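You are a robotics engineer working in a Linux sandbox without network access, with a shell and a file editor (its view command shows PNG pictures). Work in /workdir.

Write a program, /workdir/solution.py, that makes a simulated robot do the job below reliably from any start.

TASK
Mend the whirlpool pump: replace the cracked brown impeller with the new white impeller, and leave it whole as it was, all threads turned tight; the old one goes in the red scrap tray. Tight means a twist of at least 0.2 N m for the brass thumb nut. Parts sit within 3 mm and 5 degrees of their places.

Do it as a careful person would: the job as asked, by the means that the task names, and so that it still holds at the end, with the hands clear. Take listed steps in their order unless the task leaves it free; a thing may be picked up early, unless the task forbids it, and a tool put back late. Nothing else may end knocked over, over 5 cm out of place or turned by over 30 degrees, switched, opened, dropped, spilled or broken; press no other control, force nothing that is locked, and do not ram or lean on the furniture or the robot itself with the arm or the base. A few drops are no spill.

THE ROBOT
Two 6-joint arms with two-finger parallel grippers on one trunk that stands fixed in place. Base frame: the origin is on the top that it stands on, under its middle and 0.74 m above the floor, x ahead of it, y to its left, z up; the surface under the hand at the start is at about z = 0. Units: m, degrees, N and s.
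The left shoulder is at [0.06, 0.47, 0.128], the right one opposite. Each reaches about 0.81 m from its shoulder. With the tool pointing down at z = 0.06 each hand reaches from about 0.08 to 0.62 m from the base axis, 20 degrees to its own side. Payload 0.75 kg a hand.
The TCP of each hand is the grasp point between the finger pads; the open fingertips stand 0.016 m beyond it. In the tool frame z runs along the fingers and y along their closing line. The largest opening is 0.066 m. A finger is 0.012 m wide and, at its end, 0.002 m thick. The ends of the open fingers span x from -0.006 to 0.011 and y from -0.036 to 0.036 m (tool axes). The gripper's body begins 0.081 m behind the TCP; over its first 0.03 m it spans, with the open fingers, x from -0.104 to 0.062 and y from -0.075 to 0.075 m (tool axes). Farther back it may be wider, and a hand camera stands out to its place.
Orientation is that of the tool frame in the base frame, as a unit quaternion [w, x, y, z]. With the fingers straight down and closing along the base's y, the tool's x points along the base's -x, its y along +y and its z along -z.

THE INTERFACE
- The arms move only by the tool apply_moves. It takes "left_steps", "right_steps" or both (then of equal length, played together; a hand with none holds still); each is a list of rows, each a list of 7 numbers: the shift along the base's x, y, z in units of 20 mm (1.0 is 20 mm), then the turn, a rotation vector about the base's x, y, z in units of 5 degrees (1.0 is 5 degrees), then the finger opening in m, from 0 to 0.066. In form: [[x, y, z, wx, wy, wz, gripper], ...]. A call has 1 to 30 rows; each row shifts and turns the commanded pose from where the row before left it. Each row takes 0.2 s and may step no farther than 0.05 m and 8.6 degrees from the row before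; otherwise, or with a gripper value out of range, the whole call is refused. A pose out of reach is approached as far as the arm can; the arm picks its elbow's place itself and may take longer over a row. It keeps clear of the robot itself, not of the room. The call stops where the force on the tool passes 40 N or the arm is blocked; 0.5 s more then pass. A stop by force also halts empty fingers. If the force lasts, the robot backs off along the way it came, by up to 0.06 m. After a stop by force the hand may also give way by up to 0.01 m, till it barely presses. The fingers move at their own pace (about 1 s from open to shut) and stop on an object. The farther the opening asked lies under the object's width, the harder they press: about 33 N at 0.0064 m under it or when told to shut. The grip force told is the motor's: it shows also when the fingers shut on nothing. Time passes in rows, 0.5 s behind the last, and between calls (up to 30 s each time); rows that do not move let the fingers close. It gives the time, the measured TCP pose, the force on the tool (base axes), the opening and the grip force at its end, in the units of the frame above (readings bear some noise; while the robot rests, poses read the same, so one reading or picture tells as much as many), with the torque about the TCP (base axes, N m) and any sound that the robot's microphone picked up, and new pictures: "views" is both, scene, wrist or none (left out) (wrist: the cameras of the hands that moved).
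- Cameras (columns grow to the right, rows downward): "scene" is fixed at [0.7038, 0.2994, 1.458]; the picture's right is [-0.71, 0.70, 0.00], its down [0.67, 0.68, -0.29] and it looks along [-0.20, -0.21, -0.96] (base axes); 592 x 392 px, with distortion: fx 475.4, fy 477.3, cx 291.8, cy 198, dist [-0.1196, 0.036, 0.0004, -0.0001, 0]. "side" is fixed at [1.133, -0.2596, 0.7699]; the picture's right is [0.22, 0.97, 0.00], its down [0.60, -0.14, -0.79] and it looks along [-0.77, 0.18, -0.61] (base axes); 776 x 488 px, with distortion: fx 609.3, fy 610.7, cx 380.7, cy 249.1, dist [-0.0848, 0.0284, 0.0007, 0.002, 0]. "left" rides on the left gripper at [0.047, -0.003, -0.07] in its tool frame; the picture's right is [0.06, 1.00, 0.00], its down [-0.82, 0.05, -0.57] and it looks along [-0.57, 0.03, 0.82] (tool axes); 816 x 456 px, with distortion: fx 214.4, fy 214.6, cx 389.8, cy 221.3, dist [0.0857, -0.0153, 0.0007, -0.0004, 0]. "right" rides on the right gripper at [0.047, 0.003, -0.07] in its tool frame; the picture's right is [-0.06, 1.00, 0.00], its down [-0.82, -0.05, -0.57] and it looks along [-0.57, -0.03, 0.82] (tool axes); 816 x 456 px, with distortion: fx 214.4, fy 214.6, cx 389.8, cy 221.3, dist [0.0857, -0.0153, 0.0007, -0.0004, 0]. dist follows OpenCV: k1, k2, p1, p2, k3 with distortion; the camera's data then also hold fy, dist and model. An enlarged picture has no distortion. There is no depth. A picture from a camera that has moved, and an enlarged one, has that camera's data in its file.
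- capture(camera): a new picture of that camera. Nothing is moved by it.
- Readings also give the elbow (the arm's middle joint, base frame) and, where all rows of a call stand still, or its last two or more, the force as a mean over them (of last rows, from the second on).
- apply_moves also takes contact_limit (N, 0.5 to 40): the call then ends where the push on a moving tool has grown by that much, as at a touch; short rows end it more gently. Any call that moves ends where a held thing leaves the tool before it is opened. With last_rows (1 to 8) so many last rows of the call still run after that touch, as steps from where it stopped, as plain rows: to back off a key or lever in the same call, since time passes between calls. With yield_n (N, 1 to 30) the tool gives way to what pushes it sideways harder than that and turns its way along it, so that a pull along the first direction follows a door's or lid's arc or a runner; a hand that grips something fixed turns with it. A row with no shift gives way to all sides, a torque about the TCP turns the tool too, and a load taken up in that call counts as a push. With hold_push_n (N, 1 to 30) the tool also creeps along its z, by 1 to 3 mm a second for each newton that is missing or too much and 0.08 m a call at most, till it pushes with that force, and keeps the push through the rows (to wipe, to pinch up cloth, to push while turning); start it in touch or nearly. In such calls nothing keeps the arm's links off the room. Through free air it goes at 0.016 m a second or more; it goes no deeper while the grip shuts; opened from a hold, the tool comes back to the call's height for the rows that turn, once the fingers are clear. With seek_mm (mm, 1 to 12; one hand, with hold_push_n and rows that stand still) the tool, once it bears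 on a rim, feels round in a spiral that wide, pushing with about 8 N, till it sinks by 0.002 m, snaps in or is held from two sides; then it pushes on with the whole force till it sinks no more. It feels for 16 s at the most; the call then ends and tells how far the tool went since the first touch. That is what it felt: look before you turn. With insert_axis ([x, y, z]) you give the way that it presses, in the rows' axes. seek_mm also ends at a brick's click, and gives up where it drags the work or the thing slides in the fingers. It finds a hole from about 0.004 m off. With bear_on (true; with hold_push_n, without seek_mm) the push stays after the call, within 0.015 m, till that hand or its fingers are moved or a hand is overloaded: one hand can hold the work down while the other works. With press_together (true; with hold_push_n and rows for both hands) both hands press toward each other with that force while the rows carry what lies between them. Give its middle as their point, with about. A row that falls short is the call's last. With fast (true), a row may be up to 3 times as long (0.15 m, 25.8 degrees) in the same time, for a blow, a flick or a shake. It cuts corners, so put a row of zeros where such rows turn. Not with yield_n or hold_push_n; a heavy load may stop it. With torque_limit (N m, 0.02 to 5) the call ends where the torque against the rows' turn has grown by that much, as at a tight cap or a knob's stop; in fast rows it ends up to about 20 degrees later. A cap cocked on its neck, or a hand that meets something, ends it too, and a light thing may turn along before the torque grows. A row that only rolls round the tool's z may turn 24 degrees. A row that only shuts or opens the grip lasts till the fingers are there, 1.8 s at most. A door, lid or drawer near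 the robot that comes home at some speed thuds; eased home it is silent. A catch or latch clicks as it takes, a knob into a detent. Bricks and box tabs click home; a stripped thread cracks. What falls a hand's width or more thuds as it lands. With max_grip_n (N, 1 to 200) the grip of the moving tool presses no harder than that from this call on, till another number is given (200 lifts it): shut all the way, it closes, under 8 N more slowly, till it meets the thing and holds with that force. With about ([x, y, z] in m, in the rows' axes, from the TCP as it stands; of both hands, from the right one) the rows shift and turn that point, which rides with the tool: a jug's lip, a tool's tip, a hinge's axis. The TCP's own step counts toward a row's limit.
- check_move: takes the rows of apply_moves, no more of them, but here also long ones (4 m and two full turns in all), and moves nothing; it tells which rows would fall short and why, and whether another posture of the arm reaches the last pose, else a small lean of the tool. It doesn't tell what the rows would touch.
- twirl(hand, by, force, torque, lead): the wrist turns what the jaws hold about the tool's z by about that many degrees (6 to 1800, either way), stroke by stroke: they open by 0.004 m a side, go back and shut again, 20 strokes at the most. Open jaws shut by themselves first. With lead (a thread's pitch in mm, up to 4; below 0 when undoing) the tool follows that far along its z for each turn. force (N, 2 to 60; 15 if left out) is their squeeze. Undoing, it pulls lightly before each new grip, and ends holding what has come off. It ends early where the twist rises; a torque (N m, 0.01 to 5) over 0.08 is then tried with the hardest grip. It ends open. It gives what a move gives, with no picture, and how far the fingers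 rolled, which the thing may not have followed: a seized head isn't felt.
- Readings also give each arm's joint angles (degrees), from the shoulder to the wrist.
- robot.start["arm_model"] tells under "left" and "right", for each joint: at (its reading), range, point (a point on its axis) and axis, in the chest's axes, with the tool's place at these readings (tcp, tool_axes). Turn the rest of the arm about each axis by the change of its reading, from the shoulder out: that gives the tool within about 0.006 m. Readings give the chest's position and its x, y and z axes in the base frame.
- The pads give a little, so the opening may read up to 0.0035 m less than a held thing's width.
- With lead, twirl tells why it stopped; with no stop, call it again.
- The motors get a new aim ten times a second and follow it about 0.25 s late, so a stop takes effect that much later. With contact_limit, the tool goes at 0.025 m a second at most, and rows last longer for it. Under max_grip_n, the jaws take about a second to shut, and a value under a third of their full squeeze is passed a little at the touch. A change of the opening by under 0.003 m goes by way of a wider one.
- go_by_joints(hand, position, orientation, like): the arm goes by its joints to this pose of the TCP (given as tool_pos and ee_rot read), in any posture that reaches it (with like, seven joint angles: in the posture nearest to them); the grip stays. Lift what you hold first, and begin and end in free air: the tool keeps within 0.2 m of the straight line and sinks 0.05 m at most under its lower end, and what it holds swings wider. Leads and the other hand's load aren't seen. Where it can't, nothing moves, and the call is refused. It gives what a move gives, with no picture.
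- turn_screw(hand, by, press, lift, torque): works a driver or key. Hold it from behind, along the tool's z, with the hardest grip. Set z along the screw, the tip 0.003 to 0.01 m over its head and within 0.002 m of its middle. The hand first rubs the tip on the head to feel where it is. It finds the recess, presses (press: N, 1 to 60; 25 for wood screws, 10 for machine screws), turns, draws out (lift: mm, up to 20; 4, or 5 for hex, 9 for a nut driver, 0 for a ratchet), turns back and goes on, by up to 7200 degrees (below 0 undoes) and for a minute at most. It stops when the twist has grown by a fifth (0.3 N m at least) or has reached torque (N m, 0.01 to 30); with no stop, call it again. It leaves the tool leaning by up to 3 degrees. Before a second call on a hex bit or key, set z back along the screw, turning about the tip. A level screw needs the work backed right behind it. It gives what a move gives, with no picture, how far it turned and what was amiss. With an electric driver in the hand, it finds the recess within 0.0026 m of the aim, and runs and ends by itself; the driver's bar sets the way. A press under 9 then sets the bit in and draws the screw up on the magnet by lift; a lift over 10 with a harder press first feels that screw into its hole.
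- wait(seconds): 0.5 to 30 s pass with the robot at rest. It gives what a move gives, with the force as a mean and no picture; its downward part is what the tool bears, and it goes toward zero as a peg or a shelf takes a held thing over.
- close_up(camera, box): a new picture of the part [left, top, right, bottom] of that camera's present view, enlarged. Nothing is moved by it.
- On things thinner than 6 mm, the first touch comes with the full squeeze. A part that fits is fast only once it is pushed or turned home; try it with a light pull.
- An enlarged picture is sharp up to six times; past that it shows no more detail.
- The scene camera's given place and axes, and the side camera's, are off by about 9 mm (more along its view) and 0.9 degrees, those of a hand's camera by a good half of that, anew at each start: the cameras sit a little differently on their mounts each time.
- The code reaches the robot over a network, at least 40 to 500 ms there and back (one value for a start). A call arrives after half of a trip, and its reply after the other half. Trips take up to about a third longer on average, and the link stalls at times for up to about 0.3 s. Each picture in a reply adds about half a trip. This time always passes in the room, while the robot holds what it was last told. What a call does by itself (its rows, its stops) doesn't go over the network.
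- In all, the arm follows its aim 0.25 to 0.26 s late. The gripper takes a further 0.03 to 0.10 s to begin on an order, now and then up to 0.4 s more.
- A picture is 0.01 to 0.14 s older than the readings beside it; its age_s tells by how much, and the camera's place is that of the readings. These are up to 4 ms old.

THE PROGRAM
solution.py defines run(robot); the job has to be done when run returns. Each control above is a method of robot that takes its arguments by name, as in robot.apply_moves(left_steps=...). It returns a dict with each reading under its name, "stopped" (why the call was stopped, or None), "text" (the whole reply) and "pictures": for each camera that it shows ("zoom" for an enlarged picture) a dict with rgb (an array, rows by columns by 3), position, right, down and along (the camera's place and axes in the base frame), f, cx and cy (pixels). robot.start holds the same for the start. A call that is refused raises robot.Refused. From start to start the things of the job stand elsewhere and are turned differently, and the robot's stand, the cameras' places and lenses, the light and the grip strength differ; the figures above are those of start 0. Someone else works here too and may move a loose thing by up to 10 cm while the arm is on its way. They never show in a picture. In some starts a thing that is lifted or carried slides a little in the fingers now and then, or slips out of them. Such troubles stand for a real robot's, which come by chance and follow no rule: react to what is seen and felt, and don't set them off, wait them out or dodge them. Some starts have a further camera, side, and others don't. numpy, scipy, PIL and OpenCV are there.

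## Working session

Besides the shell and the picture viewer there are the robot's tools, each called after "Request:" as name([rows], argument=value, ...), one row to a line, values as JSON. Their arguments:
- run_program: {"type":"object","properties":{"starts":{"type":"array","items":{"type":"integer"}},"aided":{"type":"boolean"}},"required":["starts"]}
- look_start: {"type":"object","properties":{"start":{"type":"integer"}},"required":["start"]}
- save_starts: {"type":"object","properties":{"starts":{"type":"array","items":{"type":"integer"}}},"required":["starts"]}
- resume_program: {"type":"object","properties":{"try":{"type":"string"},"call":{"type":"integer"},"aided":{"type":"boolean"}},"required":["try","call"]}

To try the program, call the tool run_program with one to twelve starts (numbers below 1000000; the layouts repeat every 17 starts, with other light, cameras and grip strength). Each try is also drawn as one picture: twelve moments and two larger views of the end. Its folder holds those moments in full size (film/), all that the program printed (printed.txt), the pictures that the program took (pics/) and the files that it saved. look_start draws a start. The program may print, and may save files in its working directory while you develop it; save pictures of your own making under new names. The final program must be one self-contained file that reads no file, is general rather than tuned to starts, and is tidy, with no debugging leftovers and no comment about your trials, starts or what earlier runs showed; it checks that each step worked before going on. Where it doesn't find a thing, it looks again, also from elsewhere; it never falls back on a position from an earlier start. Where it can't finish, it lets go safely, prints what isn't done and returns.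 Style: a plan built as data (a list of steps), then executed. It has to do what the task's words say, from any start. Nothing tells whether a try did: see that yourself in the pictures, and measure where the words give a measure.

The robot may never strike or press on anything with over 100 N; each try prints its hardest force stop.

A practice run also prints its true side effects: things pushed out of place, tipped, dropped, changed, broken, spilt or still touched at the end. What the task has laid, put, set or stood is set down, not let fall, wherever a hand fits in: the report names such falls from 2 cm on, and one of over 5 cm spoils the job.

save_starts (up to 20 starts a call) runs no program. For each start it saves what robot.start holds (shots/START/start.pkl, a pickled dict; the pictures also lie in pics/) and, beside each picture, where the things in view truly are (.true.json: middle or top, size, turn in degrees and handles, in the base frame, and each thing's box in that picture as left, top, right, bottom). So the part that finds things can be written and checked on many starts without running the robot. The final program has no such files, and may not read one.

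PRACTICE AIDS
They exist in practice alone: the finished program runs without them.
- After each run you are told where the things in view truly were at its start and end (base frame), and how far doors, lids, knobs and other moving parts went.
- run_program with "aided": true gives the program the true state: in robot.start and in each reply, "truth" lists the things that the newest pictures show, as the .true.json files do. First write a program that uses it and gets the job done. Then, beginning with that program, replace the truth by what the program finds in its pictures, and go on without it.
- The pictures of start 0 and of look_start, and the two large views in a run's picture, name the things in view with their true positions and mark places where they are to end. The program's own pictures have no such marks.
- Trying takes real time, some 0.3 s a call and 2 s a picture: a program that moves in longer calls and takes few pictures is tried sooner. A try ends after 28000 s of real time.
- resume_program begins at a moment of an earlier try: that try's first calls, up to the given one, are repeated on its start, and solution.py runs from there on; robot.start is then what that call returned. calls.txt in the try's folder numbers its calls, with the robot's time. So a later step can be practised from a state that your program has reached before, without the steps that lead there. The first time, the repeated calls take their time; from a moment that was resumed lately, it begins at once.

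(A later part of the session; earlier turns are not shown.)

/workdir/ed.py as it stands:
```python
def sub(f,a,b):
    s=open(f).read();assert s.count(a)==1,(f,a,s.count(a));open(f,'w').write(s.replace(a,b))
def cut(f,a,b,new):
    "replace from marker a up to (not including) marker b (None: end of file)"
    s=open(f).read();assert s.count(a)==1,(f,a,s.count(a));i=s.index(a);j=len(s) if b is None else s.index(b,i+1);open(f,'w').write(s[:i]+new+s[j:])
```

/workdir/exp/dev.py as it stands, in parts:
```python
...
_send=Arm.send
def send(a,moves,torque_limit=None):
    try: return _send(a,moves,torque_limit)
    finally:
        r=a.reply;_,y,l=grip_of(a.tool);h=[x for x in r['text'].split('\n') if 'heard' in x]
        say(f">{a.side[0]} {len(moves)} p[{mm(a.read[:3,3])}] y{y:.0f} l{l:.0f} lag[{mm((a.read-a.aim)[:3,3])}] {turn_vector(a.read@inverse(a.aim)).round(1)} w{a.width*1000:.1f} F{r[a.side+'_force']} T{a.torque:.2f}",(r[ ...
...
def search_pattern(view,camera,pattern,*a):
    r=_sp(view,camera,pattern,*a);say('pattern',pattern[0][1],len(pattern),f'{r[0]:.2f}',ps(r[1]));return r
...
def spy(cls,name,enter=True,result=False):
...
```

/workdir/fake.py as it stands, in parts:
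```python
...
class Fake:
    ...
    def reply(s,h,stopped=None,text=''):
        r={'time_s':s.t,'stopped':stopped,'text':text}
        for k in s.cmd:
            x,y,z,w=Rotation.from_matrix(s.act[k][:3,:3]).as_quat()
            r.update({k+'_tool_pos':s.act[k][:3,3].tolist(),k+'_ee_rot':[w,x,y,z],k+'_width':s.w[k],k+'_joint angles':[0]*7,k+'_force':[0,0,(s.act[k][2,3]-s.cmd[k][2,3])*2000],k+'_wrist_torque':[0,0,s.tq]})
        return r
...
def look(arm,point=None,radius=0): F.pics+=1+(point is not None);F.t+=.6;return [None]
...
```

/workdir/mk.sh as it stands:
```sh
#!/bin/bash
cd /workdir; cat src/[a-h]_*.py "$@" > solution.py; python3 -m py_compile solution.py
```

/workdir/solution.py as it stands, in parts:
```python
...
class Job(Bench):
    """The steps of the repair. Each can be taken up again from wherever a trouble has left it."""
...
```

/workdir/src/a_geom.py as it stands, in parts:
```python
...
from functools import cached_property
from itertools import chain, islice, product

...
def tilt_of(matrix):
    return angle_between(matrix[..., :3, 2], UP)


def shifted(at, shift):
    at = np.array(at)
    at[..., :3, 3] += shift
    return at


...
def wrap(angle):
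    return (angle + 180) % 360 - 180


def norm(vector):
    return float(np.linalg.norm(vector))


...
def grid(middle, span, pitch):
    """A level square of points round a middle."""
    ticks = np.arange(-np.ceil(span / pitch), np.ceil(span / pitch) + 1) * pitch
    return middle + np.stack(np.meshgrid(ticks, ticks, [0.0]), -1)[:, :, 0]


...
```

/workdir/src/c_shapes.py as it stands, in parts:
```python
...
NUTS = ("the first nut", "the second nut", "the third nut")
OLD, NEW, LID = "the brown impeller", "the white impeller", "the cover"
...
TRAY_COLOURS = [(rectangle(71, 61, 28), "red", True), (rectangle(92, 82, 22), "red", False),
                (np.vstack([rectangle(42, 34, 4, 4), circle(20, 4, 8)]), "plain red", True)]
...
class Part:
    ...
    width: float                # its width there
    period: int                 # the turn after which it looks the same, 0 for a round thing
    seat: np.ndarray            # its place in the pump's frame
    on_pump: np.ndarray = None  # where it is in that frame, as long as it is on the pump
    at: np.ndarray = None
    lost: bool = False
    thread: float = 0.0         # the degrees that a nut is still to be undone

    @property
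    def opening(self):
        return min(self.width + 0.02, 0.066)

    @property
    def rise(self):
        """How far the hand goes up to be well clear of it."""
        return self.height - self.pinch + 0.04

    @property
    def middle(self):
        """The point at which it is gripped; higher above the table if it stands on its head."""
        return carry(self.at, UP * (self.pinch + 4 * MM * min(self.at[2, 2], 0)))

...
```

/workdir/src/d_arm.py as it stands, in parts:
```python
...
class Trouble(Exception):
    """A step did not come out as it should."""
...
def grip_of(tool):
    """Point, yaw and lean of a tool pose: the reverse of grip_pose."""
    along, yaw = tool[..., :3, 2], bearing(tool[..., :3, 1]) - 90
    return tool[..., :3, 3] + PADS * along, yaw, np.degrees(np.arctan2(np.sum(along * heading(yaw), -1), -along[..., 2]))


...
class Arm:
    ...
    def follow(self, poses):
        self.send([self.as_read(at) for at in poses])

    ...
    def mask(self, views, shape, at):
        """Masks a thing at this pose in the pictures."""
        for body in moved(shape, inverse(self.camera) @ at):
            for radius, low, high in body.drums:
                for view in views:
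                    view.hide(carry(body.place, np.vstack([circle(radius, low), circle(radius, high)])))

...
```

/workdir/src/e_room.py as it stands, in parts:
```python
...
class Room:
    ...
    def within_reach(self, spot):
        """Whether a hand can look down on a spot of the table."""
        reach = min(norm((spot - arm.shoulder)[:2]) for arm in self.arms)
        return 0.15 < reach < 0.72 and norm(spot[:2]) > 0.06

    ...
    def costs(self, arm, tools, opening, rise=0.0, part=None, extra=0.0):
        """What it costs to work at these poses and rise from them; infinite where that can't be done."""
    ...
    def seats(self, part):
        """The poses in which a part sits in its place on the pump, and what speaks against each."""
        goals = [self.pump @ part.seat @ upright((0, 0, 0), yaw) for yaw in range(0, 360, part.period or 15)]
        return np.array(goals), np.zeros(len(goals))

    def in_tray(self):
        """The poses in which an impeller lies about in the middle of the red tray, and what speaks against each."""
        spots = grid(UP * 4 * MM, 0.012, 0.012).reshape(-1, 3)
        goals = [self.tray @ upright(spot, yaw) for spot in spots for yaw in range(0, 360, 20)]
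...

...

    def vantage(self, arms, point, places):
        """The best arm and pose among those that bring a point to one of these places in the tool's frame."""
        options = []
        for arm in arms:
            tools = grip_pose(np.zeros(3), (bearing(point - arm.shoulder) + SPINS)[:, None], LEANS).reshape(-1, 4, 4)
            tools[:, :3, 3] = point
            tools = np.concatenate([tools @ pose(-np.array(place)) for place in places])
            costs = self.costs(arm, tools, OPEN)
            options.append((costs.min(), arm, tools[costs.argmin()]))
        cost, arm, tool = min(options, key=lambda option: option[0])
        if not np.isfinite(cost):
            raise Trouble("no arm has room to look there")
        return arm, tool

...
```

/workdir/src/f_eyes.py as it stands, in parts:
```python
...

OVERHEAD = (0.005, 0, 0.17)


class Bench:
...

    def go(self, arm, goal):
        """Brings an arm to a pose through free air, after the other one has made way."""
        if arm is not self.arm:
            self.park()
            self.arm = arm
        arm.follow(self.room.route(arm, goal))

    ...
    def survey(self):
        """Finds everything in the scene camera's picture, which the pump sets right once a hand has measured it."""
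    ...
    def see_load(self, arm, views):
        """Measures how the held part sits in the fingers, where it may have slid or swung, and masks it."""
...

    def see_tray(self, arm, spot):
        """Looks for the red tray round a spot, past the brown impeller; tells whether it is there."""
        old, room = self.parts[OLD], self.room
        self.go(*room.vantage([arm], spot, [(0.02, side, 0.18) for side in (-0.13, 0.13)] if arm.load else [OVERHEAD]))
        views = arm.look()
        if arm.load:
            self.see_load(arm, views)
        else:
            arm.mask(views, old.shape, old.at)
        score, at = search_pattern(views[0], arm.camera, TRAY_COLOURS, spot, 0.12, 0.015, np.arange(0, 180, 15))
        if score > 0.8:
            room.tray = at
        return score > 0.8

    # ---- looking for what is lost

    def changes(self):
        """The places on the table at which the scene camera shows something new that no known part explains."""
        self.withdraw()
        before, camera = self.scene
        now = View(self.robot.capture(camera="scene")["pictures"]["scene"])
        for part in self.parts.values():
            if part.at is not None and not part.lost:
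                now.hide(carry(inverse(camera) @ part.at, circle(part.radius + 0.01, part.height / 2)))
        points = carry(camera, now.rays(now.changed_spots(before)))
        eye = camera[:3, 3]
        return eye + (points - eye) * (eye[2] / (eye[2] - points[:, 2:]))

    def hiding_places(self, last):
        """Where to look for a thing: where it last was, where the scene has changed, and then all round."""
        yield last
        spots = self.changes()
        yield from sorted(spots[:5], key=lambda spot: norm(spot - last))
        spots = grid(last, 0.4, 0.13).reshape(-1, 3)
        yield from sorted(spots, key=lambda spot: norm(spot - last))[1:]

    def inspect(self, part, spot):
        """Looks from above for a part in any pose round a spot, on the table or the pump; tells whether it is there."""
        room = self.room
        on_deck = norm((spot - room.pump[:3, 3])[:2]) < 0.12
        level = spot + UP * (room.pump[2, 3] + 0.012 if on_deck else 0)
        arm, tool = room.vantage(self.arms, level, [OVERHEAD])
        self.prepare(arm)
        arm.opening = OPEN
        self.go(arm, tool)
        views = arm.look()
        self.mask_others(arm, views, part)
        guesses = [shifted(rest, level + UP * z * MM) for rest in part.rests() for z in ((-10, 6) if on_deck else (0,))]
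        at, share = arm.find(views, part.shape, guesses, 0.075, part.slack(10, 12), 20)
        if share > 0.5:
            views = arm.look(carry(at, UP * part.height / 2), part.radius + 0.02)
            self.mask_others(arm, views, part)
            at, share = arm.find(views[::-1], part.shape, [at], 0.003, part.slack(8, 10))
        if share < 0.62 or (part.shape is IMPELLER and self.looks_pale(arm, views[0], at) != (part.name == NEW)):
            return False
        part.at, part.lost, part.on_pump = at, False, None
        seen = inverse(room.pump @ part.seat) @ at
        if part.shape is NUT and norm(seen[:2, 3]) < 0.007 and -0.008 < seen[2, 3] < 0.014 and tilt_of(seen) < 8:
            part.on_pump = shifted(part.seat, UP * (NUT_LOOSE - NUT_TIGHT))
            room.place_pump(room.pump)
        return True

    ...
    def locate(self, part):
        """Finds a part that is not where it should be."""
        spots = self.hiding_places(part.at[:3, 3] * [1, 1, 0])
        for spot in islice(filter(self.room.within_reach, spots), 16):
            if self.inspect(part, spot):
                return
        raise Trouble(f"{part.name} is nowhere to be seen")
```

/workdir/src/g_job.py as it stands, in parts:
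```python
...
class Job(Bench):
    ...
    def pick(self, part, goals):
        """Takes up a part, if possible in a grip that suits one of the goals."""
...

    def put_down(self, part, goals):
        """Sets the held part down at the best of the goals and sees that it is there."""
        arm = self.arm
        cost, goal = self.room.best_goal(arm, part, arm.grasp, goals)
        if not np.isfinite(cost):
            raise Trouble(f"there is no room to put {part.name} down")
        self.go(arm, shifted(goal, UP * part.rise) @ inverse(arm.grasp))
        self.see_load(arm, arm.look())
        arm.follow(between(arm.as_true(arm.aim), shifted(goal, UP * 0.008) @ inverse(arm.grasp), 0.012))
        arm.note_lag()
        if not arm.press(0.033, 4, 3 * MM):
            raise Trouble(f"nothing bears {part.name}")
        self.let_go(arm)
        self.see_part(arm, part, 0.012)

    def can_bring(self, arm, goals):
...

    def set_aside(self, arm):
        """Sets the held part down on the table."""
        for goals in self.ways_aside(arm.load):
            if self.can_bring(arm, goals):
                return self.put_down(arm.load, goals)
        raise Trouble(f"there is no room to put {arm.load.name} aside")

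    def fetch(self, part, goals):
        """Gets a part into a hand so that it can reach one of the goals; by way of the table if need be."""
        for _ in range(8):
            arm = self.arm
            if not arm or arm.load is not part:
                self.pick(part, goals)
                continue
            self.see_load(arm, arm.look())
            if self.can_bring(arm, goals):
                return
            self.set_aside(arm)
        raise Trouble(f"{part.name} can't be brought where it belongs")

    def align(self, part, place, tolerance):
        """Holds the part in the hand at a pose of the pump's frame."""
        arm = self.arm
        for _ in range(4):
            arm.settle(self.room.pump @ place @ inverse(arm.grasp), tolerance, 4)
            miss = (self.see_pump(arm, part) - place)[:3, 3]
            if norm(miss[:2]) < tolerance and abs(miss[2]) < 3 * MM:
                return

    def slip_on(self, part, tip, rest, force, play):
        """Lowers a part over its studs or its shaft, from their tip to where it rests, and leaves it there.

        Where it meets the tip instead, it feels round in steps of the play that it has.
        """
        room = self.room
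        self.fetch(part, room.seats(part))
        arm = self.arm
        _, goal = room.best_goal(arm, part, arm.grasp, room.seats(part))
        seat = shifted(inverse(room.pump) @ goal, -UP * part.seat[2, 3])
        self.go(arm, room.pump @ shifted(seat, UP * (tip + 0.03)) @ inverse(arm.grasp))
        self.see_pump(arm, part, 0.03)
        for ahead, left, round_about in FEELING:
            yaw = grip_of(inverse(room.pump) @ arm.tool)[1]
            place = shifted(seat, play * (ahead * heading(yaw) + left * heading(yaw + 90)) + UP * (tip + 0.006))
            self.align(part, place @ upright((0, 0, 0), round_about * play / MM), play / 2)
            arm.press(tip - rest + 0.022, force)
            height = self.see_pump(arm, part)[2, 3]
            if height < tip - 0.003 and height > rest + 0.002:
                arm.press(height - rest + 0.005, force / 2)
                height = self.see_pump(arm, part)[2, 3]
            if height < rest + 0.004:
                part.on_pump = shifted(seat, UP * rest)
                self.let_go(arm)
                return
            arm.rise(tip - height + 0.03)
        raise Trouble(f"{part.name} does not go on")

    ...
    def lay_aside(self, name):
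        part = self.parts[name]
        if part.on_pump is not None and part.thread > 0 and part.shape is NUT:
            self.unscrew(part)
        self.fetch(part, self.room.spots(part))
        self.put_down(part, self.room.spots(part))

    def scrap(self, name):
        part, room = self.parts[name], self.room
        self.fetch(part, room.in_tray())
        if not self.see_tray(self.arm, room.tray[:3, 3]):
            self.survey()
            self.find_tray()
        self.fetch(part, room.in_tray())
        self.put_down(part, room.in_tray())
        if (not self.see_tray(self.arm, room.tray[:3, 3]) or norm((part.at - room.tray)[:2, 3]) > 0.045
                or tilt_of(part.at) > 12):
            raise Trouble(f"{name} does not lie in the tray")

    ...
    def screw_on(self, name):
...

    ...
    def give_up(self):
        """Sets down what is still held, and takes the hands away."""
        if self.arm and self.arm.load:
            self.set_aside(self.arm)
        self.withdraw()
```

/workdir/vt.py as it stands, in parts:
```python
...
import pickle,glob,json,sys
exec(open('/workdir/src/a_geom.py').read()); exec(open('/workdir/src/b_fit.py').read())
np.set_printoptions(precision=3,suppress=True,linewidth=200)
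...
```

```bash
cd /workdir && cat exp/dev.py fake.py exp/short.py ed.py ov.py
```

```text
# ---- development logging (not part of the final program)
import pickle,time
np.set_printoptions(precision=4,suppress=True,linewidth=200)
REC=[];LOG=[];NOW={'p':0,'t':0,'n':0,'depth':0}
def mm(v): return ' '.join(f'{x*1000:.1f}' for x in v)
def ps(at): return f"[{mm(at[:3,3])}] y{yaw_of(at):.1f} ax({np.degrees(np.arcsin(at[0,2])):.1f},{np.degrees(np.arcsin(at[1,2])):.1f})"+(' DOWN' if at[2,2]<0 else '')
def say(*a): LOG.append(f"{NOW['n']:4d} {NOW['t']:6.1f} "+' '*NOW['depth']+' '.join(map(str,a)))
class Proxy:
    def __init__(s,robot): s.r=robot;s.start=robot.start;s.Refused=robot.Refused
    def __getattr__(s,k):
        f=getattr(s.r,k)
        def g(**kw):
            NOW['n']+=1;r=f(**kw);NOW['t']=r.get('time_s',NOW['t'])
            for p in (r.get('pictures') or {}).values(): p['call']=NOW['p'];NOW['p']+=1
            if k=='capture' and r.get('truth'):
                T=[f"{t['name'].split()[-1][:4]} {mm(t['centre']).replace('.0','')} y{t['yaw']:.0f} t{t['tilt']:.0f}" for t in r['truth'] if 'yaw' in t and 'tilt' in t]
                new=[t for t in T if t not in NOW.setdefault('T',[])];NOW['T']=(NOW['T']+new)[-14:]
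                if new: say('TRUTH',' | '.join(new))
            return r
        return g
_vi=View.__init__
def vi(s,p): _vi(s,p);s.call=p.get('call')
View.__init__=vi
_note=Arm.note
def note(a,r):
    _note(a,r);a.fresh=True
Arm.note=note
_send=Arm.send
def send(a,moves,torque_limit=None):
    try: return _send(a,moves,torque_limit)
    finally:
        r=a.reply;_,y,l=grip_of(a.tool);h=[x for x in r['text'].split('\n') if 'heard' in x]
        say(f">{a.side[0]} {len(moves)} p[{mm(a.read[:3,3])}] y{y:.0f} l{l:.0f} lag[{mm((a.read-a.aim)[:3,3])}] {turn_vector(a.read@inverse(a.aim)).round(1)} w{a.width*1000:.1f} F{r[a.side+'_force']} T{a.torque:.2f}",(r['stopped'] or '')[:90],*h)
Arm.send=send
def plain(shape): return [('L',b.profile,b.place,b.facets,b.arc) if isinstance(b,Lathe) else ('R',b.ends,b.count,b.sign) for b in shape]
def tag(shape): return 'nut' if shape is NUT else 'imp' if shape is IMPELLER else 'cov' if shape is COVER else f'pump{len(shape)}'
_fit=Arm.fit
def fit(a,views,shape,guess,slack):
    at,share=_fit(a,views,shape,guess,slack)
    REC.append(dict(n=NOW['n'],tag=tag(shape),views=[(v.call,cv2.imencode('.png',v.hidden)[1]) for v in views],shape=plain(shape),camera=a.camera,guess=guess,slack=slack,at=at,share=share,tool=a.tool,width=a.width))
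    say(f"#{len(REC)-1} {tag(shape)} {share:.2f} {ps(at)}");return at,share
Arm.fit=fit
_sp=search_pattern
def search_pattern(view,camera,pattern,*a):
    r=_sp(view,camera,pattern,*a);say('pattern',pattern[0][1],len(pattern),f'{r[0]:.2f}',ps(r[1]));return r
def show(x):
    if isinstance(x,Part): return x.name[4:]
    if isinstance(x,Arm): return x.side
    if isinstance(x,np.ndarray): return ps(x) if x.shape==(4,4) else ''
    if isinstance(x,(float,np.floating)): return f'{x:.4g}'
    if isinstance(x,(list,tuple)): return '('+' '.join(show(y) for y in x[:5])+')'
    return str(x) if isinstance(x,(int,str,bool)) else ''
def spy(cls,name,enter=True,result=False):
    f=getattr(cls,name)
    def g(s,*a,**k):
        if enter: say(name.upper(),*[show(x) for x in a if not isinstance(x,(list,tuple))]);NOW['depth']+=1
        try: r=f(s,*a,**k)
        except Trouble as e:
            if not hasattr(e,'said'): e.said=1;say('!!TROUBLE',e);print(f"   (call {NOW['n']}, t {NOW['t']})")
            raise
        finally: NOW['depth']-=enter
        if result and r is not None: say('=',name,show(r))
        return r
    setattr(cls,name,g)
for n in 'survey overlook lay_aside scrap fit_impeller fit_cover screw_on withdraw pick rehearse put_down slip_on align check_seat set_round unscrew tighten recover give_up locate let_go'.split():
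    if hasattr(Job,n): spy(Job,n)
for n in ('see_pump','recentre'): spy(Job,n,False,True)
for n in ('stance','best_grip'): spy(Room,n,False,True)
spy(Strokes,'draw_tight',True,True);spy(Arm,'calibrate',False,True)
_lv=Arm.level
def lv(a,at):
    r=_lv(a,at);say('twist',turn_vector(a.twist).round(1));return r
Arm.level=lv
_run=run
def run(robot):
    t=time.time()
    try: _run(Proxy(robot))
    finally:
        open('log.txt','w').write('\n'.join(LOG)+'\n');pickle.dump(REC,open('rec.pkl','wb'));print('sim',NOW['t'],'real',round(time.time()-t),'cpu',round(time.process_time()))
# offline stand-in for the robot: perfect vision, crude contacts; checks logic, row limits and planning
from vt2 import *
import vt,time,sys,io,contextlib
exec(open('/workdir/reach.py').read().split("if __name__")[0])
G=vt.__dict__
from vt import *
def scenefile(n):
    for d in sorted(glob.glob('runs/011_start*')+[d for d in glob.glob('runs/*_start*') if int(d[5:8])>=17]):
        f=[f for f in sorted(glob.glob(d+'/pics/0*_scene.png')) if '000_' not in f]
        if f and int(d.split('start')[1])%17==n: return f[0]
    return f'shots/{n}/pics/000_scene.png'
class Refused(Exception): pass
class Fake:
    Refused=Refused
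    def __init__(s,n,seed=0,move=False):
        s.start=pickle.load(open(f'shots/{n}/start.pkl','rb'));s.n=n;s.t=0;s.rng=np.random.default_rng(seed)
        T=truth(n);g=lambda k:[t for t in T if k in t['name']]
        U=lambda t,z:upright([*t['centre'][:2],z],t['yaw'])
        s.pump=U(g('motor')[0],DECK);s.leaf=U(g('leaflet')[0],0);w=g('white')[0];s.white=U(w,w['centre'][2]-.016)
        s.scene=View(loadpic(scenefile(n)))
        s.tray=U(g('red')[0],0) if g('red') else SP(s.scene,s.scene.pose,TRAY_COLOURS,np.array([.25,0,0]),.6,.02,np.arange(0,180,20))[1]
        s.parts=pump_parts()
        for p in s.parts.values(): p.at=s.pump@p.seat if p.on_pump is not None else s.white
        s.cmd={h:toolpose(s.start,h) for h in('left','right')};s.w={h:.066 for h in s.cmd};s.held={h:None for h in s.cmd};s.act=dict(s.cmd);s.tq=0;s.calls=0;s.pics=0;s.note=[]
    def stud(s,p):
        return p.shape is NUT and min(norm((s.pump@k-p.at)[:2,3]) for k in STUDS)<.003 and .13<p.at[2,3]<DECK+.0211
    def reply(s,h,stopped=None,text=''):
        r={'time_s':s.t,'stopped':stopped,'text':text}
        for k in s.cmd:
            x,y,z,w=Rotation.from_matrix(s.act[k][:3,:3]).as_quat()
            r.update({k+'_tool_pos':s.act[k][:3,3].tolist(),k+'_ee_rot':[w,x,y,z],k+'_width':s.w[k],k+'_joint angles':[0]*7,k+'_force':[0,0,(s.act[k][2,3]-s.cmd[k][2,3])*2000],k+'_wrist_torque':[0,0,s.tq]})
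        return r
    def apply_moves(s,left_steps=None,right_steps=None,torque_limit=None):
        h='left' if left_steps else 'right';rows=left_steps or right_steps;assert 1<=len(rows)<=30;s.calls+=1;s.t+=.9;arm=[a for a in s.job.arms if a.side==h][0]
        for r in rows:
            d,w=np.array(r[:3])*.02,np.array(r[3:6])*5;c=s.cmd[h];s.t+=.2
            assert norm(d)<=.05 and 0<=r[6]<=.066 and (norm(w)<=8.6 or(norm(w)<=24 and norm(d)<1e-6 and norm(np.cross(w,c[:3,2]))<1e-3)),r
            s.cmd[h]=c=pose(c[:3,3]+d,turn(w)@c[:3,:3]);s.act[h]=c.copy()
            if np.isinf(arm.strain(c)): s.note.append(f'strain@{s.t:.0f}{h[0]}{np.round([*grip_of(c)[0],*grip_of(c)[1:]],2).tolist()}') if not s.note or not s.note[-1].startswith('strain') else 0
            g=s.job.room.clearance(arm,c,r[6],None,False) if 0 else 0
            if r[6]>.03:
                s.w[h]=r[6];s.held[h]=None;s.tq=0
            elif not s.held[h]:
                s.t+=.6;p=min(s.parts.values(),key=lambda p:norm(p.middle-grip_of(c)[0]))
                if norm(p.middle-grip_of(c)[0])<.012: s.held[h]=[p,inverse(c)@p.at];s.w[h]=p.width
                else: s.w[h]=0
            if s.held[h]:
                p,g=s.held[h];at=c@g
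                if s.stud(p):
                    dy=wrap(yaw_of(at)-yaw_of(p.at));z=p.at[2,3]-DECK
                    if z<NUT_LOOSE-1e-5 or (abs(dy)>1 and z<NUT_LOOSE+1e-5):
                        z=min(z+dy/360*MM*.96,NUT_LOOSE);p.at=upright([*p.at[:2,3],DECK+max(z,NUT_TIGHT)],yaw_of(at))
                        if z<NUT_TIGHT:
                            s.tq+=.2
                            if torque_limit: s.tq=0;return s.reply(h,'the torque grew')
                        continue
                r_=norm((at-s.pump)[:2,3]);low=0 if r_>.1 else DECK+(NUT_LOOSE if p.shape is NUT else p.seat[2,3])
                up=max(0,low-at[2,3]);s.act[h]=shifted(c,UP*up);p.at=s.act[h]@g
        return s.reply(h)
    def go_by_joints(s,hand,position,orientation,like):
        w,x,y,z=orientation;n=pose(position,Rotation.from_quat([x,y,z,w]).as_matrix());assert norm(turn_vector(n@inverse(s.cmd[hand])))<3,turn_vector(n@inverse(s.cmd[hand]))
        s.cmd[hand]=s.act[hand]=n;return s.reply(hand)
    def capture(s,camera):
        s.pics+=1;return {'pictures':{'scene':loadpic(scenefile(s.n))}}
SP=G['search_pattern']
def sp(view,camera,pattern,middle,*a):
    return 1.0,(F.leaf if pattern is LEAFLET_COLOURS else F.tray if pattern is TRAY_COLOURS else F.parts[NEW].at if pattern is IMPELLER_COLOURS else upright(F.pump[:3,3])).copy()
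def fit(arm,views,shape,guess,slack):
    if shape is NUT or shape is IMPELLER or shape is COVER:
        p=min([p for p in F.parts.values() if p.shape is shape],key=lambda p:norm((p.at-guess)[:3,3]))
        if norm((p.at-guess)[:3,3])>.03: return guess,.1
        per=p.period or .01;d=yaw_of(inverse(p.at)@guess)
        return p.at@upright((0,0,0),round(d/per)*per),.8
    return F.pump.copy(),.8
def look(arm,point=None,radius=0): F.pics+=1+(point is not None);F.t+=.6;return [None]
def cal(arm): arm.calibrated=True;return 1
G['search_pattern']=sp;Arm.fit=fit;Arm.find=lambda arm,v,shape,gs,span,sl:fit(arm,v,shape,gs[len(gs)//2],sl);Arm.look=look;Arm.mask=lambda*a:None;Arm.calibrate=cal
init=Job.__init__
def ji(self,robot): init(self,robot);robot.job=self
Job.__init__=ji
def spy(cls,name,fmt):
    f=getattr(cls,name)
    def g(self,*a,**k):
        r=f(self,*a,**k);m=fmt(self,a,r)
        if m: F.note.append(m)
        return r
    setattr(cls,name,g)
spy(Room,'stance',lambda s,a,r:f"T{r[0].side[0]}{r[1]:.0f}/{r[3]-r[2]:.0f}")
spy(Room,'best_grip',lambda s,a,r:f"G{a[0].name[4:7]}:{r[0].side[0]}{r[2]:.0f},{wrap(r[1]-bearing(a[0].middle-r[0].shoulder)):.0f}" if r else 'Gnone')
spy(Job,'put_down',lambda s,a,r:f"P({a[0].at[0,3]:.2f},{a[0].at[1,3]:.2f})")
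def rt(s,a,r):
    g=s.clearance(a[0],shifted(np.array(r),-.012*UP),a[0].opening,laden=a[0].load is not None).min()
    return f'gap{g*1000:.0f}' if g<.005 and s.floor==0 else ''
spy(Room,'route',rt)
if __name__=='__main__':
  for n in map(int,sys.argv[1:]) if sys.argv[1:] else range(17):
    F=Fake(n);t=time.time();out=io.StringIO()
    try:
        with contextlib.redirect_stdout(out): G['run'](F)
    finally: print(n,f'{F.t:.0f}s calls {F.calls} pics {F.pics} cpu {time.time()-t:.0f}',' '.join(F.note),[l for l in out.getvalue().split('\n') if l.startswith(('  ','Not'))][:8],flush=True)

PLAN=PLAN[:4]
def sub(f,a,b):
    s=open(f).read();assert s.count(a)==1,(f,a,s.count(a));open(f,'w').write(s.replace(a,b))
def cut(f,a,b,new):
    "replace from marker a up to (not including) marker b (None: end of file)"
    s=open(f).read();assert s.count(a)==1,(f,a,s.count(a));i=s.index(a);j=len(s) if b is None else s.index(b,i+1);open(f,'w').write(s[:i]+new+s[j:])
# overlays of recorded fits: python3 ov.py RUN idx idx ...  (idx or idx.z for the zoom)
from vt2 import *
from vt import *
def unplain(p): return [Lathe(*b[1:]) if b[0]=='L' else Ridge(*(b[1]/MM),b[2],b[3]) for b in p]
def rundir(run): return glob.glob(f'/workdir/runs/{run}*')[0]
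def views_of(run,r):
    vs=[]
    for call,h in r['views']:
        v=View(loadpic(sorted([f for f in glob.glob(f'{rundir(run)}/pics/*.png') if '/000_' not in f],key=lambda f:int(f.split('/')[-1].split('_')[0]))[call]));v.hidden=cv2.imdecode(h,0);vs.append(v)
    return vs
if __name__=='__main__':
    run=sys.argv[1];R=pickle.load(open(rundir(run)+'/rec.pkl','rb'));ims=[]
    for a in sys.argv[2:]:
        r=R[int(a.split('.')[0])];v=views_of(run,r)[-1 if '.' in a else 0]
        im=draw(v,unplain(r['shape']),inverse(r['camera'])@r['at']);im=cv2.resize(im,(816,456));cv2.putText(im,f"{a} {r['tag']} {r['share']:.2f}",(5,22),0,.7,(255,255,0),2);ims.append(im)
    save(ims,2 if len(ims)>1 else 1)
```

```bash
cd /workdir && cp -r src bak/src5 && cat > /tmp/e.py <<'EOF'
from ed import *
E,F,G='src/e_room.py','src/f_eyes.py','src/g_job.py'
sub(F,'''    def go(self, arm, goal):''','''    @property
    def laden(self):
        """The arm that holds a part, if any does."""
        return next((arm for arm in self.arms if arm.load), None)

    def go(self, arm, goal):''')
cut(F,'    def see_tray(self','    # ---- looking for what is lost','''    def see_tray(self, spot):
        """Looks for the red tray round a spot, past the brown impeller; tells whether it is there."""
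        old, room = self.parts[OLD], self.room
        arm, tool = room.vantage(self.arms, spot, ASLANT if self.laden else [OVERHEAD], self.arm)
        self.go(arm, tool)
        views = arm.look()
        if arm.load:
            self.see_load(arm, views)
        else:
            arm.mask(views, old.shape, old.at)
        score, at = search_pattern(views[0], arm.camera, TRAY_COLOURS, spot, 0.12, 0.015, np.arange(0, 180, 15))
        if score > 0.8:
            room.tray = at
        return score > 0.8

''')
sub(F,'''OVERHEAD = (0.005, 0, 0.17)
''','''OVERHEAD = (0.005, 0, 0.17)
ASLANT = [(0.02, -0.13, 0.18), (0.02, 0.13, 0.18)]
''')
sub(F,'''    def changes(self):''','''    def round_about(self, spot, pitch):
        """Spots within reach all round one, the nearest first."""
        spots = filter(self.room.within_reach, grid(spot, 0.5, pitch).reshape(-1, 3))
        return sorted(spots, key=lambda other: norm(other - spot))[:12]

    def find_tray(self):
        """Measures the red tray where it was; failing that, where the scene camera now shows it, and all round."""
        if not self.see_tray(self.room.tray[:3, 3]):
            self.survey()
            if not any(map(self.see_tray, self.round_about(self.room.tray[:3, 3], 0.2))):
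                raise Trouble("the red tray is nowhere to be seen")

    def changes(self):''')
cut(F,'        yield last\n','    def inspect','''        yield last
        yield from sorted(self.changes()[:5], key=lambda spot: norm(spot - last))
        yield from self.round_about(last, 0.13)

''')
sub(F,'''        for spot in islice(filter(self.room.within_reach, spots), 16):
            if self.inspect(part, spot):
                return
        raise Trouble(f"{part.name} is nowhere to be seen")''','''        if not any(self.inspect(part, spot) for spot in spots if self.room.within_reach(spot)):
            raise Trouble(f"{part.name} is nowhere to be seen")''')
sub(F,'room.vantage(self.arms, level, [OVERHEAD])','room.vantage(self.arms, level, [OVERHEAD], self.arm)')
sub('src/a_geom.py','chain, islice, product','chain, product')
sub(E,'def vantage(self, arms, point, places):','def vantage(self, arms, point, places, at_work=None):')
sub(E,'options.append((costs.min(), arm, tools[costs.argmin()]))','options.append((costs.min() + 4 * (arm is not at_work), arm, tools[costs.argmin()]))')
sub(G,'''        if not self.see_tray(self.arm, room.tray[:3, 3]):
            self.survey()
            self.find_tray()
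        self.fetch(part, room.in_tray())
        self.put_down(part, room.in_tray())
        if (not self.see_tray(self.arm, room.tray[:3, 3]) or norm((part.at - room.tray)[:2, 3]) > 0.045
                or tilt_of(part.at) > 12):
''','''        self.find_tray()
        self.put_down(self.fetch(part, room.in_tray()), room.in_tray())
        self.find_tray()
        if norm((part.at - room.tray)[:2, 3]) > 0.045 or tilt_of(part.at) > 12:
''')
sub(G,'''    def put_down(self, part, goals):
        """Sets the held part down at the best of the goals and sees that it is there."""
        arm = self.arm
''','''    def put_down(self, arm, goals):
        """Sets the held part down at the best of the goals and sees that it is there."""
        part = arm.load
''')
sub(G,'return self.put_down(arm.load, goals)','return self.put_down(arm, goals)')
cut(G,'    def fetch(self','    def align','''    def fetch(self, part, goals):
        """Gets a part into a hand so that it can reach one of the goals, by way of the table if need be; gives the arm."""
        for _ in range(8):
            arm = self.laden
            if not arm:
                self.pick(part, goals)
                continue
            self.see_load(arm, arm.look())
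            if arm.load is part and self.can_bring(arm, goals):
                return arm
            self.set_aside(arm)
        raise Trouble(f"{part.name} can't be brought where it belongs")

''')
sub(G,'''        self.fetch(part, room.seats(part))
        arm = self.arm
''','''        arm = self.fetch(part, room.seats(part))
''')
sub(G,'''        self.fetch(part, self.room.spots(part))
        self.put_down(part, self.room.spots(part))
''','''        self.put_down(self.fetch(part, self.room.spots(part)), self.room.spots(part))
''')
sub(G,'''        if self.arm and self.arm.load:
            self.set_aside(self.arm)
''','''        if self.laden:
            self.set_aside(self.laden)
''')
D='exp/dev.py'
sub(D,'''def send(a,moves,torque_limit=None):
    try: return _send(a,moves,torque_limit)''','''def send(a,moves,*k):
    try: return _send(a,moves,*k)''')
sub(D,'pick rehearse put_down','pick preview inspect see_tray set_aside put_down')
sub(D,"spy(Strokes,'draw_tight',True,True);","spy(Strokes,'draw_tight',True,True);spy(Strokes,'loosen');spy(Job,'changes',True,False);")
K='fake.py'
sub(K,'right_steps=None,torque_limit=None','right_steps=None,max_grip_n=None')
sub(K,'''                            s.tq+=.2
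                            if torque_limit: s.tq=0;return s.reply(h,'the torque grew')
''','''                            s.tq=min(s.tq+abs(dy)*.1,.15 if max_grip_n<100 else .6)
''')
sub(K,'Arm.find=lambda arm,v,shape,gs,span,sl:','Arm.find=lambda arm,v,shape,gs,span,sl,keep=4:')
sub(K,'''f"T{r[0].side[0]}{r[1]:.0f}/{r[3]-r[2]:.0f}"''','''f"T{r[0].side[0]}{grip_of(r[1])[2]:.0f}/{r[3]-r[2]:.0f}"''')
sub(K,'''{r[2]:.0f},{wrap(r[1]-bearing''','''{grip_of(r[1])[2]:.0f},{wrap(grip_of(r[1])[1]-bearing''')
sub(K,'''spy(Job,'put_down',lambda s,a,r:f"P({a[0].at[0,3]:.2f},{a[0].at[1,3]:.2f})")''','''spy(Job,'put_down',lambda s,a,r:f"P({a[0].tool[0,3]:.2f},{a[0].tool[1,3]:.2f})")''')
EOF
PYTHONPATH=. python3 /tmp/e.py && cat vt.py | head -20 && ./mk.sh && export OMP_NUM_THREADS=1 && (timeout 500 python3 fake.py 0 > /tmp/f0.txt 2>&1 & timeout 500 python3 fake.py 5 > /tmp/f5.txt 2>&1; wait; cat /tmp/f0.txt /tmp/f5.txt)
```

```text
# offline helpers
import pickle,glob,json,sys
exec(open('/workdir/src/a_geom.py').read()); exec(open('/workdir/src/b_fit.py').read())
np.set_printoptions(precision=3,suppress=True,linewidth=200)
def draw(view,shape,at,screens=(),scale=1,img=None):
    rows=outline(shape,inverse(at)[:3,3])
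    px,nm,seen=trace(view,rows,at)
    if img is None:
        img=view.rgb.copy(); img[view.hidden>0]=img[view.hidden>0]//2+np.array([0,0,90],np.uint8)
        img=cv2.resize(img,None,fx=scale,fy=scale,interpolation=cv2.INTER_CUBIC)
    if seen.sum()<1: return img
    g,w=match_edges(view,px[seen],nm[seen],rows[seen,9],1.0)
    for p,gg,ww in zip(px[seen],g,w):
        c=(0,255,0) if (ww>0.17 and abs(gg)<1) else (255,0,255)
        cv2.circle(img,tuple((((p+0.5)*scale-0.5)*16).round().astype(int)),16,c,-1,cv2.LINE_AA,4)
    return img
def save(imgs,cols=2,out='/workdir/pics/a.png',scale=1):
    h=max(i.shape[0] for i in imgs);w=max(i.shape[1] for i in imgs);rows=(len(imgs)+cols-1)//cols
    M=np.zeros((h*rows,w*cols,3),np.uint8)
    for k,i in enumerate(imgs):
0 1127s calls 393 pics 231 cpu 107 Tr0/320 Gfir:r0,0 P(0.12,-0.12) Tl0/320 Gsec:l0,0 P(0.27,0.27) Tr7/320 Gthi:r10,0 P(0.06,-0.21) Gcov:l0,0 P(-0.15,0.15) Gbro:l0,0 P(0.10,0.16) Gwhi:r40,0 Gcov:l0,0 Gfir:r0,0 Tr0/320 Gsec:l0,0 Tl0/320 Gthi:r10,0 Tr7/320 []
5 1321s calls 515 pics 235 cpu 108 Tl0/320 Gfir:l10,0 P(0.18,-0.06) Tl0/320 Gsec:l0,0 P(0.27,0.27) Tl20/70 strain@313l[0.43, 0.03, 0.22, -82.92, 16.84] Gthi:l30,0 strain@507l[0.44, 0.03, 0.23, -79.48, 18.83] P(0.12,-0.15) Gcov:l10,0 P(-0.18,0.18) Gbro:l0,0 P(0.05,0.23) Gnone Gwhi:r20,-15 P(0.00,-0.21) Gwhi:r30,15 Gcov:l10,-0 Gfir:l10,0 Tl0/320 Gsec:l0,0 Tl0/320 Gthi:l30,0 Tl20/70 strain@1110l[0.43, 0.03, 0.22, -16.25, 16.84] []
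```

```bash
cd /workdir && cat > exp/x1.py <<'EOF'

# ---- experiment: the hardest nut off and on again; in some starts it is let go above the pump
MODE={}
def far(job):
    if 'far' not in MODE:
        reach=lambda n:min(norm((job.parts[n].at[:3,3]-a.shoulder)[:2]) for a in job.arms)
        MODE['far']=(min if MODE['drop'] else max)(NUTS,key=reach)
    return MODE['far']
PLAN=PLAN[:3]+[('off',lambda job:job.lay_aside(far(job))),('on',lambda job:job.screw_on(far(job))),PLAN[-1]]
_pick=Job.pick
def pick(job,part,goals):
    _pick(job,part,goals)
    if MODE['drop']>MODE.get('dropped',0):
        MODE['dropped']=MODE.get('dropped',0)+1;arm=job.laden;arm.follow([shifted(arm.tool,[0.012,0.006,0])]);arm.load=None;part.lost=True;arm.send([0.04]);raise Trouble('let go on purpose')
Job.pick=pick
_run2=run
def run(robot):
    key=tuple(robot.start['left_tool_pos']);MODE['drop']=DROPS.get(key,0);print(key,MODE);_run2(robot)
EOF
python3 - <<'EOF'
import pickle
d={tuple(pickle.load(open(f'/workdir/shots/{n}/start.pkl','rb'))['left_tool_pos']):k for n,k in ((6,2),(3,1))}
open('/workdir/exp/x1.py','a').write(f'DROPS={ {tuple(map(float,k)):v for k,v in d.items()} }\n');print(d)
EOF
./mk.sh exp/dev.py exp/x1.py
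```

```text
{(0.3005, 0.4697, 0.325): 2, (0.2712, 0.0987, 0.3019): 1}
```

Request:
run_program(starts=[0,5,6,3], aided=true)

```text
start 0: the program ran to its end; ended at 700 s after 281 calls; force stops 0; side effects: none; picture: runs/021_start0/film.png
truly, at the start (base frame, m): pump motor middle [0.295, 0.034, 0.081], turned 119.0 degrees; pump cover middle [0.295, 0.034, 0.167], turned 119.0 degrees; new white impeller middle [0.561, -0.096, 0.016], turned -178.0 degrees; brass thumb nut middle [0.227, -0.004, 0.16], turned 119.0 degrees; brass thumb nut middle [0.354, -0.017, 0.16], turned 119.0 degrees; brass thumb nut middle [0.283, 0.111, 0.16], turned 119.0 degrees; cracked brown impeller middle [0.295, 0.034, 0.155], turned 119.0 degrees; red scrap tray middle [0.098, 0.16, 0.015], turned 150.0 degrees; pump leaflet middle [0.378, -0.398, 0.133], turned 140.0 degrees; green spares tray middle [0.516, -0.248, 0.007], turned 135.0 degrees
truly, at the end (base frame, m): pump motor middle [0.343, 0.007, 0.081], turned 118.0 degrees; pump cover middle [0.344, 0.007, 0.167], turned 118.0 degrees; new white impeller middle [0.561, -0.096, 0.016], turned -178.0 degrees; brass thumb nut middle [0.275, -0.03, 0.16], turned 118.0 degrees; brass thumb nut middle [0.401, -0.046, 0.16], turned -165.0 degrees; brass thumb nut middle [0.333, 0.084, 0.16], turned 118.0 degrees; cracked brown impeller middle [0.343, 0.007, 0.155], turned 118.0 degrees; scrap top [0.098, 0.16, 0.004], turned 150.0 degrees; pump leaflet middle [0.378, -0.398, 0.133], turned 140.0 degrees; yellow t-shirt middle [0.277, -0.644, 0.034]
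(0.2587, 0.1294, 0.3017) {'drop': 0}
find the things on the table
look the pump over
map the table
off
on
   (call 175, t 424.5)
  the right arm was stopped in row 11 (right hand): the held thing left the tool; the commanded pose is now the measured one
   (call 197, t 479.1)
  the right arm was stopped in row 13 (right hand): the held thing left the tool; the commanded pose is now the measured one
   (call 210, t 513.3)
  the right arm was stopped in row 16 (right hand): the held thing left the tool; the commanded pose is now the measured one
   (call 233, t 574.8)
  the right arm was stopped in row 16 (right hand): the held thing left the tool; the commanded pose is now the measured one
   (call 260, t 641.6)
  the right arm was stopped in row 14 (right hand): the held thing left the tool; the commanded pose is now the measured one
   (call 278, t 688.5)
  the right arm was stopped in row 11 (right hand): the held thing left the tool; the commanded pose is now the measured one
Not done: on; take the hands away
sim 700.1 real 1036 cpu 94

start 5: the program ran to its end; ended at 726 s after 330 calls; force stops 0; side effects: none; picture: runs/021_start5/film.png
truly, at the start (base frame, m): pump motor middle [0.379, 0.065, 0.081], turned 125.0 degrees; pump cover middle [0.38, 0.065, 0.167], turned 125.0 degrees; new white impeller middle [0.515, -0.139, 0.02], turned -85.0 degrees; brass thumb nut middle [0.315, 0.021, 0.16], turned 125.0 degrees; brass thumb nut middle [0.443, 0.02, 0.16], turned 125.0 degrees; brass thumb nut middle [0.36, 0.141, 0.16], turned 125.0 degrees; cracked brown impeller middle [0.379, 0.065, 0.155], turned 125.0 degrees; scrap top [0.049, 0.231, 0.004], turned 141.0 degrees; pump leaflet middle [0.403, -0.331, 0.133], turned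 136.0 degrees; green spares tray middle [0.516, -0.177, 0.007], turned 135.0 degrees; red scrap tray middle [0.049, 0.231, 0.015], turned 141.0 degrees
truly, at the end (base frame, m): pump motor middle [0.379, 0.064, 0.081], turned 124.0 degrees; pump cover middle [0.38, 0.065, 0.167], turned 124.0 degrees; new white impeller middle [0.515, -0.139, 0.02], turned -85.0 degrees; brass thumb nut middle [0.315, 0.021, 0.16], turned 124.0 degrees; brass thumb nut middle [0.442, 0.018, 0.16], turned 38.0 degrees; brass thumb nut middle [0.36, 0.14, 0.16], turned 124.0 degrees; cracked brown impeller middle [0.379, 0.064, 0.155], turned 124.0 degrees; scrap top [0.049, 0.231, 0.004], turned 141.0 degrees; pump leaflet middle [0.403, -0.331, 0.133], turned 136.0 degrees; yellow t-shirt middle [0.277, -0.573, 0.034]
(0.3074, 0.1744, 0.3022) {'drop': 0}
find the things on the table
look the pump over
map the table
off
on
take the hands away
The pump is mended.
sim 726.0 real 1166 cpu 75

start 6: the program ran to its end; ended at 253 s after 119 calls; force stops 0; side effects: none; picture: runs/021_start6/film.png
truly, at the start (base frame, m): pump motor middle [0.177, -0.076, 0.081], turned 140.0 degrees; pump cover middle [0.178, -0.076, 0.167], turned 140.0 degrees; new white impeller middle [0.424, -0.154, 0.016], turned 90.0 degrees; brass thumb nut middle [0.127, -0.136, 0.16], turned 140.0 degrees; brass thumb nut middle [0.251, -0.104, 0.16], turned 140.0 degrees; brass thumb nut middle [0.139, -0.009, 0.16], turned 140.0 degrees; cracked brown impeller middle [0.177, -0.076, 0.155], turned 140.0 degrees; scrap top [0.085, 0.121, 0.004], turned 130.0 degrees; pump leaflet middle [0.395, -0.428, 0.133], turned 130.0 degrees; green spares tray middle [0.523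, -0.248, 0.007], turned 132.0 degrees
truly, at the end (base frame, m): pump motor middle [0.177, -0.076, 0.081], turned 140.0 degrees; pump cover middle [0.178, -0.076, 0.167], turned 140.0 degrees; new white impeller middle [0.424, -0.154, 0.016], turned 90.0 degrees; brass thumb nut middle [0.164, -0.143, 0.146], turned -128.0 degrees; brass thumb nut middle [0.251, -0.104, 0.16], turned 140.0 degrees; brass thumb nut middle [0.139, -0.009, 0.16], turned 140.0 degrees; cracked brown impeller middle [0.177, -0.076, 0.155], turned 140.0 degrees; scrap top [0.085, 0.121, 0.004], turned 130.0 degrees; pump leaflet middle [0.395, -0.428, 0.133], turned 130.0 degrees; yellow t-shirt middle [0.277, -0.644, 0.034]
(0.3005, 0.4697, 0.325) {'drop': 2}
find the things on the table
look the pump over
map the table
off
   (call 86, t 181.1)
  let go on purpose
   (call 92, t 186.9)
  no arm can take the first nut
   (call 98, t 199.8)
  no arm can take the first nut
   (call 104, t 212.5)
  no arm can take the first nut
   (call 110, t 224.1)
  no arm can take the first nut
   (call 116, t 236.7)
  no arm can take the first nut
Not done: off; on; take the hands away
sim 252.6 real 482 cpu 80

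start 3: the program ran to its end; ended at 468 s after 189 calls; force stops 0; side effects: none; picture: runs/021_start3/film.png
truly, at the start (base frame, m): pump motor middle [0.242, -0.046, 0.081], turned -170.0 degrees; pump cover middle [0.242, -0.045, 0.167], turned -170.0 degrees; new white impeller middle [0.475, -0.101, 0.016], turned 38.0 degrees; brass thumb nut middle [0.256, -0.122, 0.16], turned -170.0 degrees; brass thumb nut middle [0.309, -0.006, 0.16], turned -170.0 degrees; brass thumb nut middle [0.165, -0.032, 0.16], turned -170.0 degrees; cracked brown impeller middle [0.242, -0.046, 0.155], turned -170.0 degrees; scrap top [0.066, 0.158, 0.004], turned 151.0 degrees; red scrap tray middle [0.066, 0.158, 0.015], turned 151.0 degrees; green spares tray middle [0.516, -0.248, 0.007], turned 135.0 degrees; pump leaflet middle [0.435, -0.459, 0.133], turned 129.0 degrees
truly, at the end (base frame, m): pump motor middle [0.242, -0.046, 0.081], turned -170.0 degrees; pump cover middle [0.242, -0.045, 0.167], turned -170.0 degrees; new white impeller middle [0.475, -0.101, 0.016], turned 38.0 degrees; brass thumb nut middle [0.283, -0.103, 0.148], turned -61.0 degrees; brass thumb nut middle [0.309, -0.006, 0.16], turned -170.0 degrees; brass thumb nut middle [0.165, -0.032, 0.16], turned -170.0 degrees; cracked brown impeller middle [0.242, -0.046, 0.155], turned -170.0 degrees; scrap top [0.066, 0.158, 0.004], turned 151.0 degrees; pump leaflet middle [0.435, -0.459, 0.133], turned 129.0 degrees; yellow t-shirt middle [0.277, -0.644, 0.034]
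(0.2712, 0.0987, 0.3019) {'drop': 1}
find the things on the table
look the pump over
map the table
off
   (call 87, t 199.4)
  let go on purpose
   (call 104, t 242.1)
  the first nut is not where it should be
   (call 121, t 298.1)
  the first nut is not where it should be
   (call 164, t 394.4)
  the first nut is not where it should be
   (call 173, t 414.8)
  the first nut is not where it should be
   (call 186, t 456.4)
  the first nut is not where it should be
Not done: off; on; take the hands away
sim 468.2 real 776 cpu 180
```

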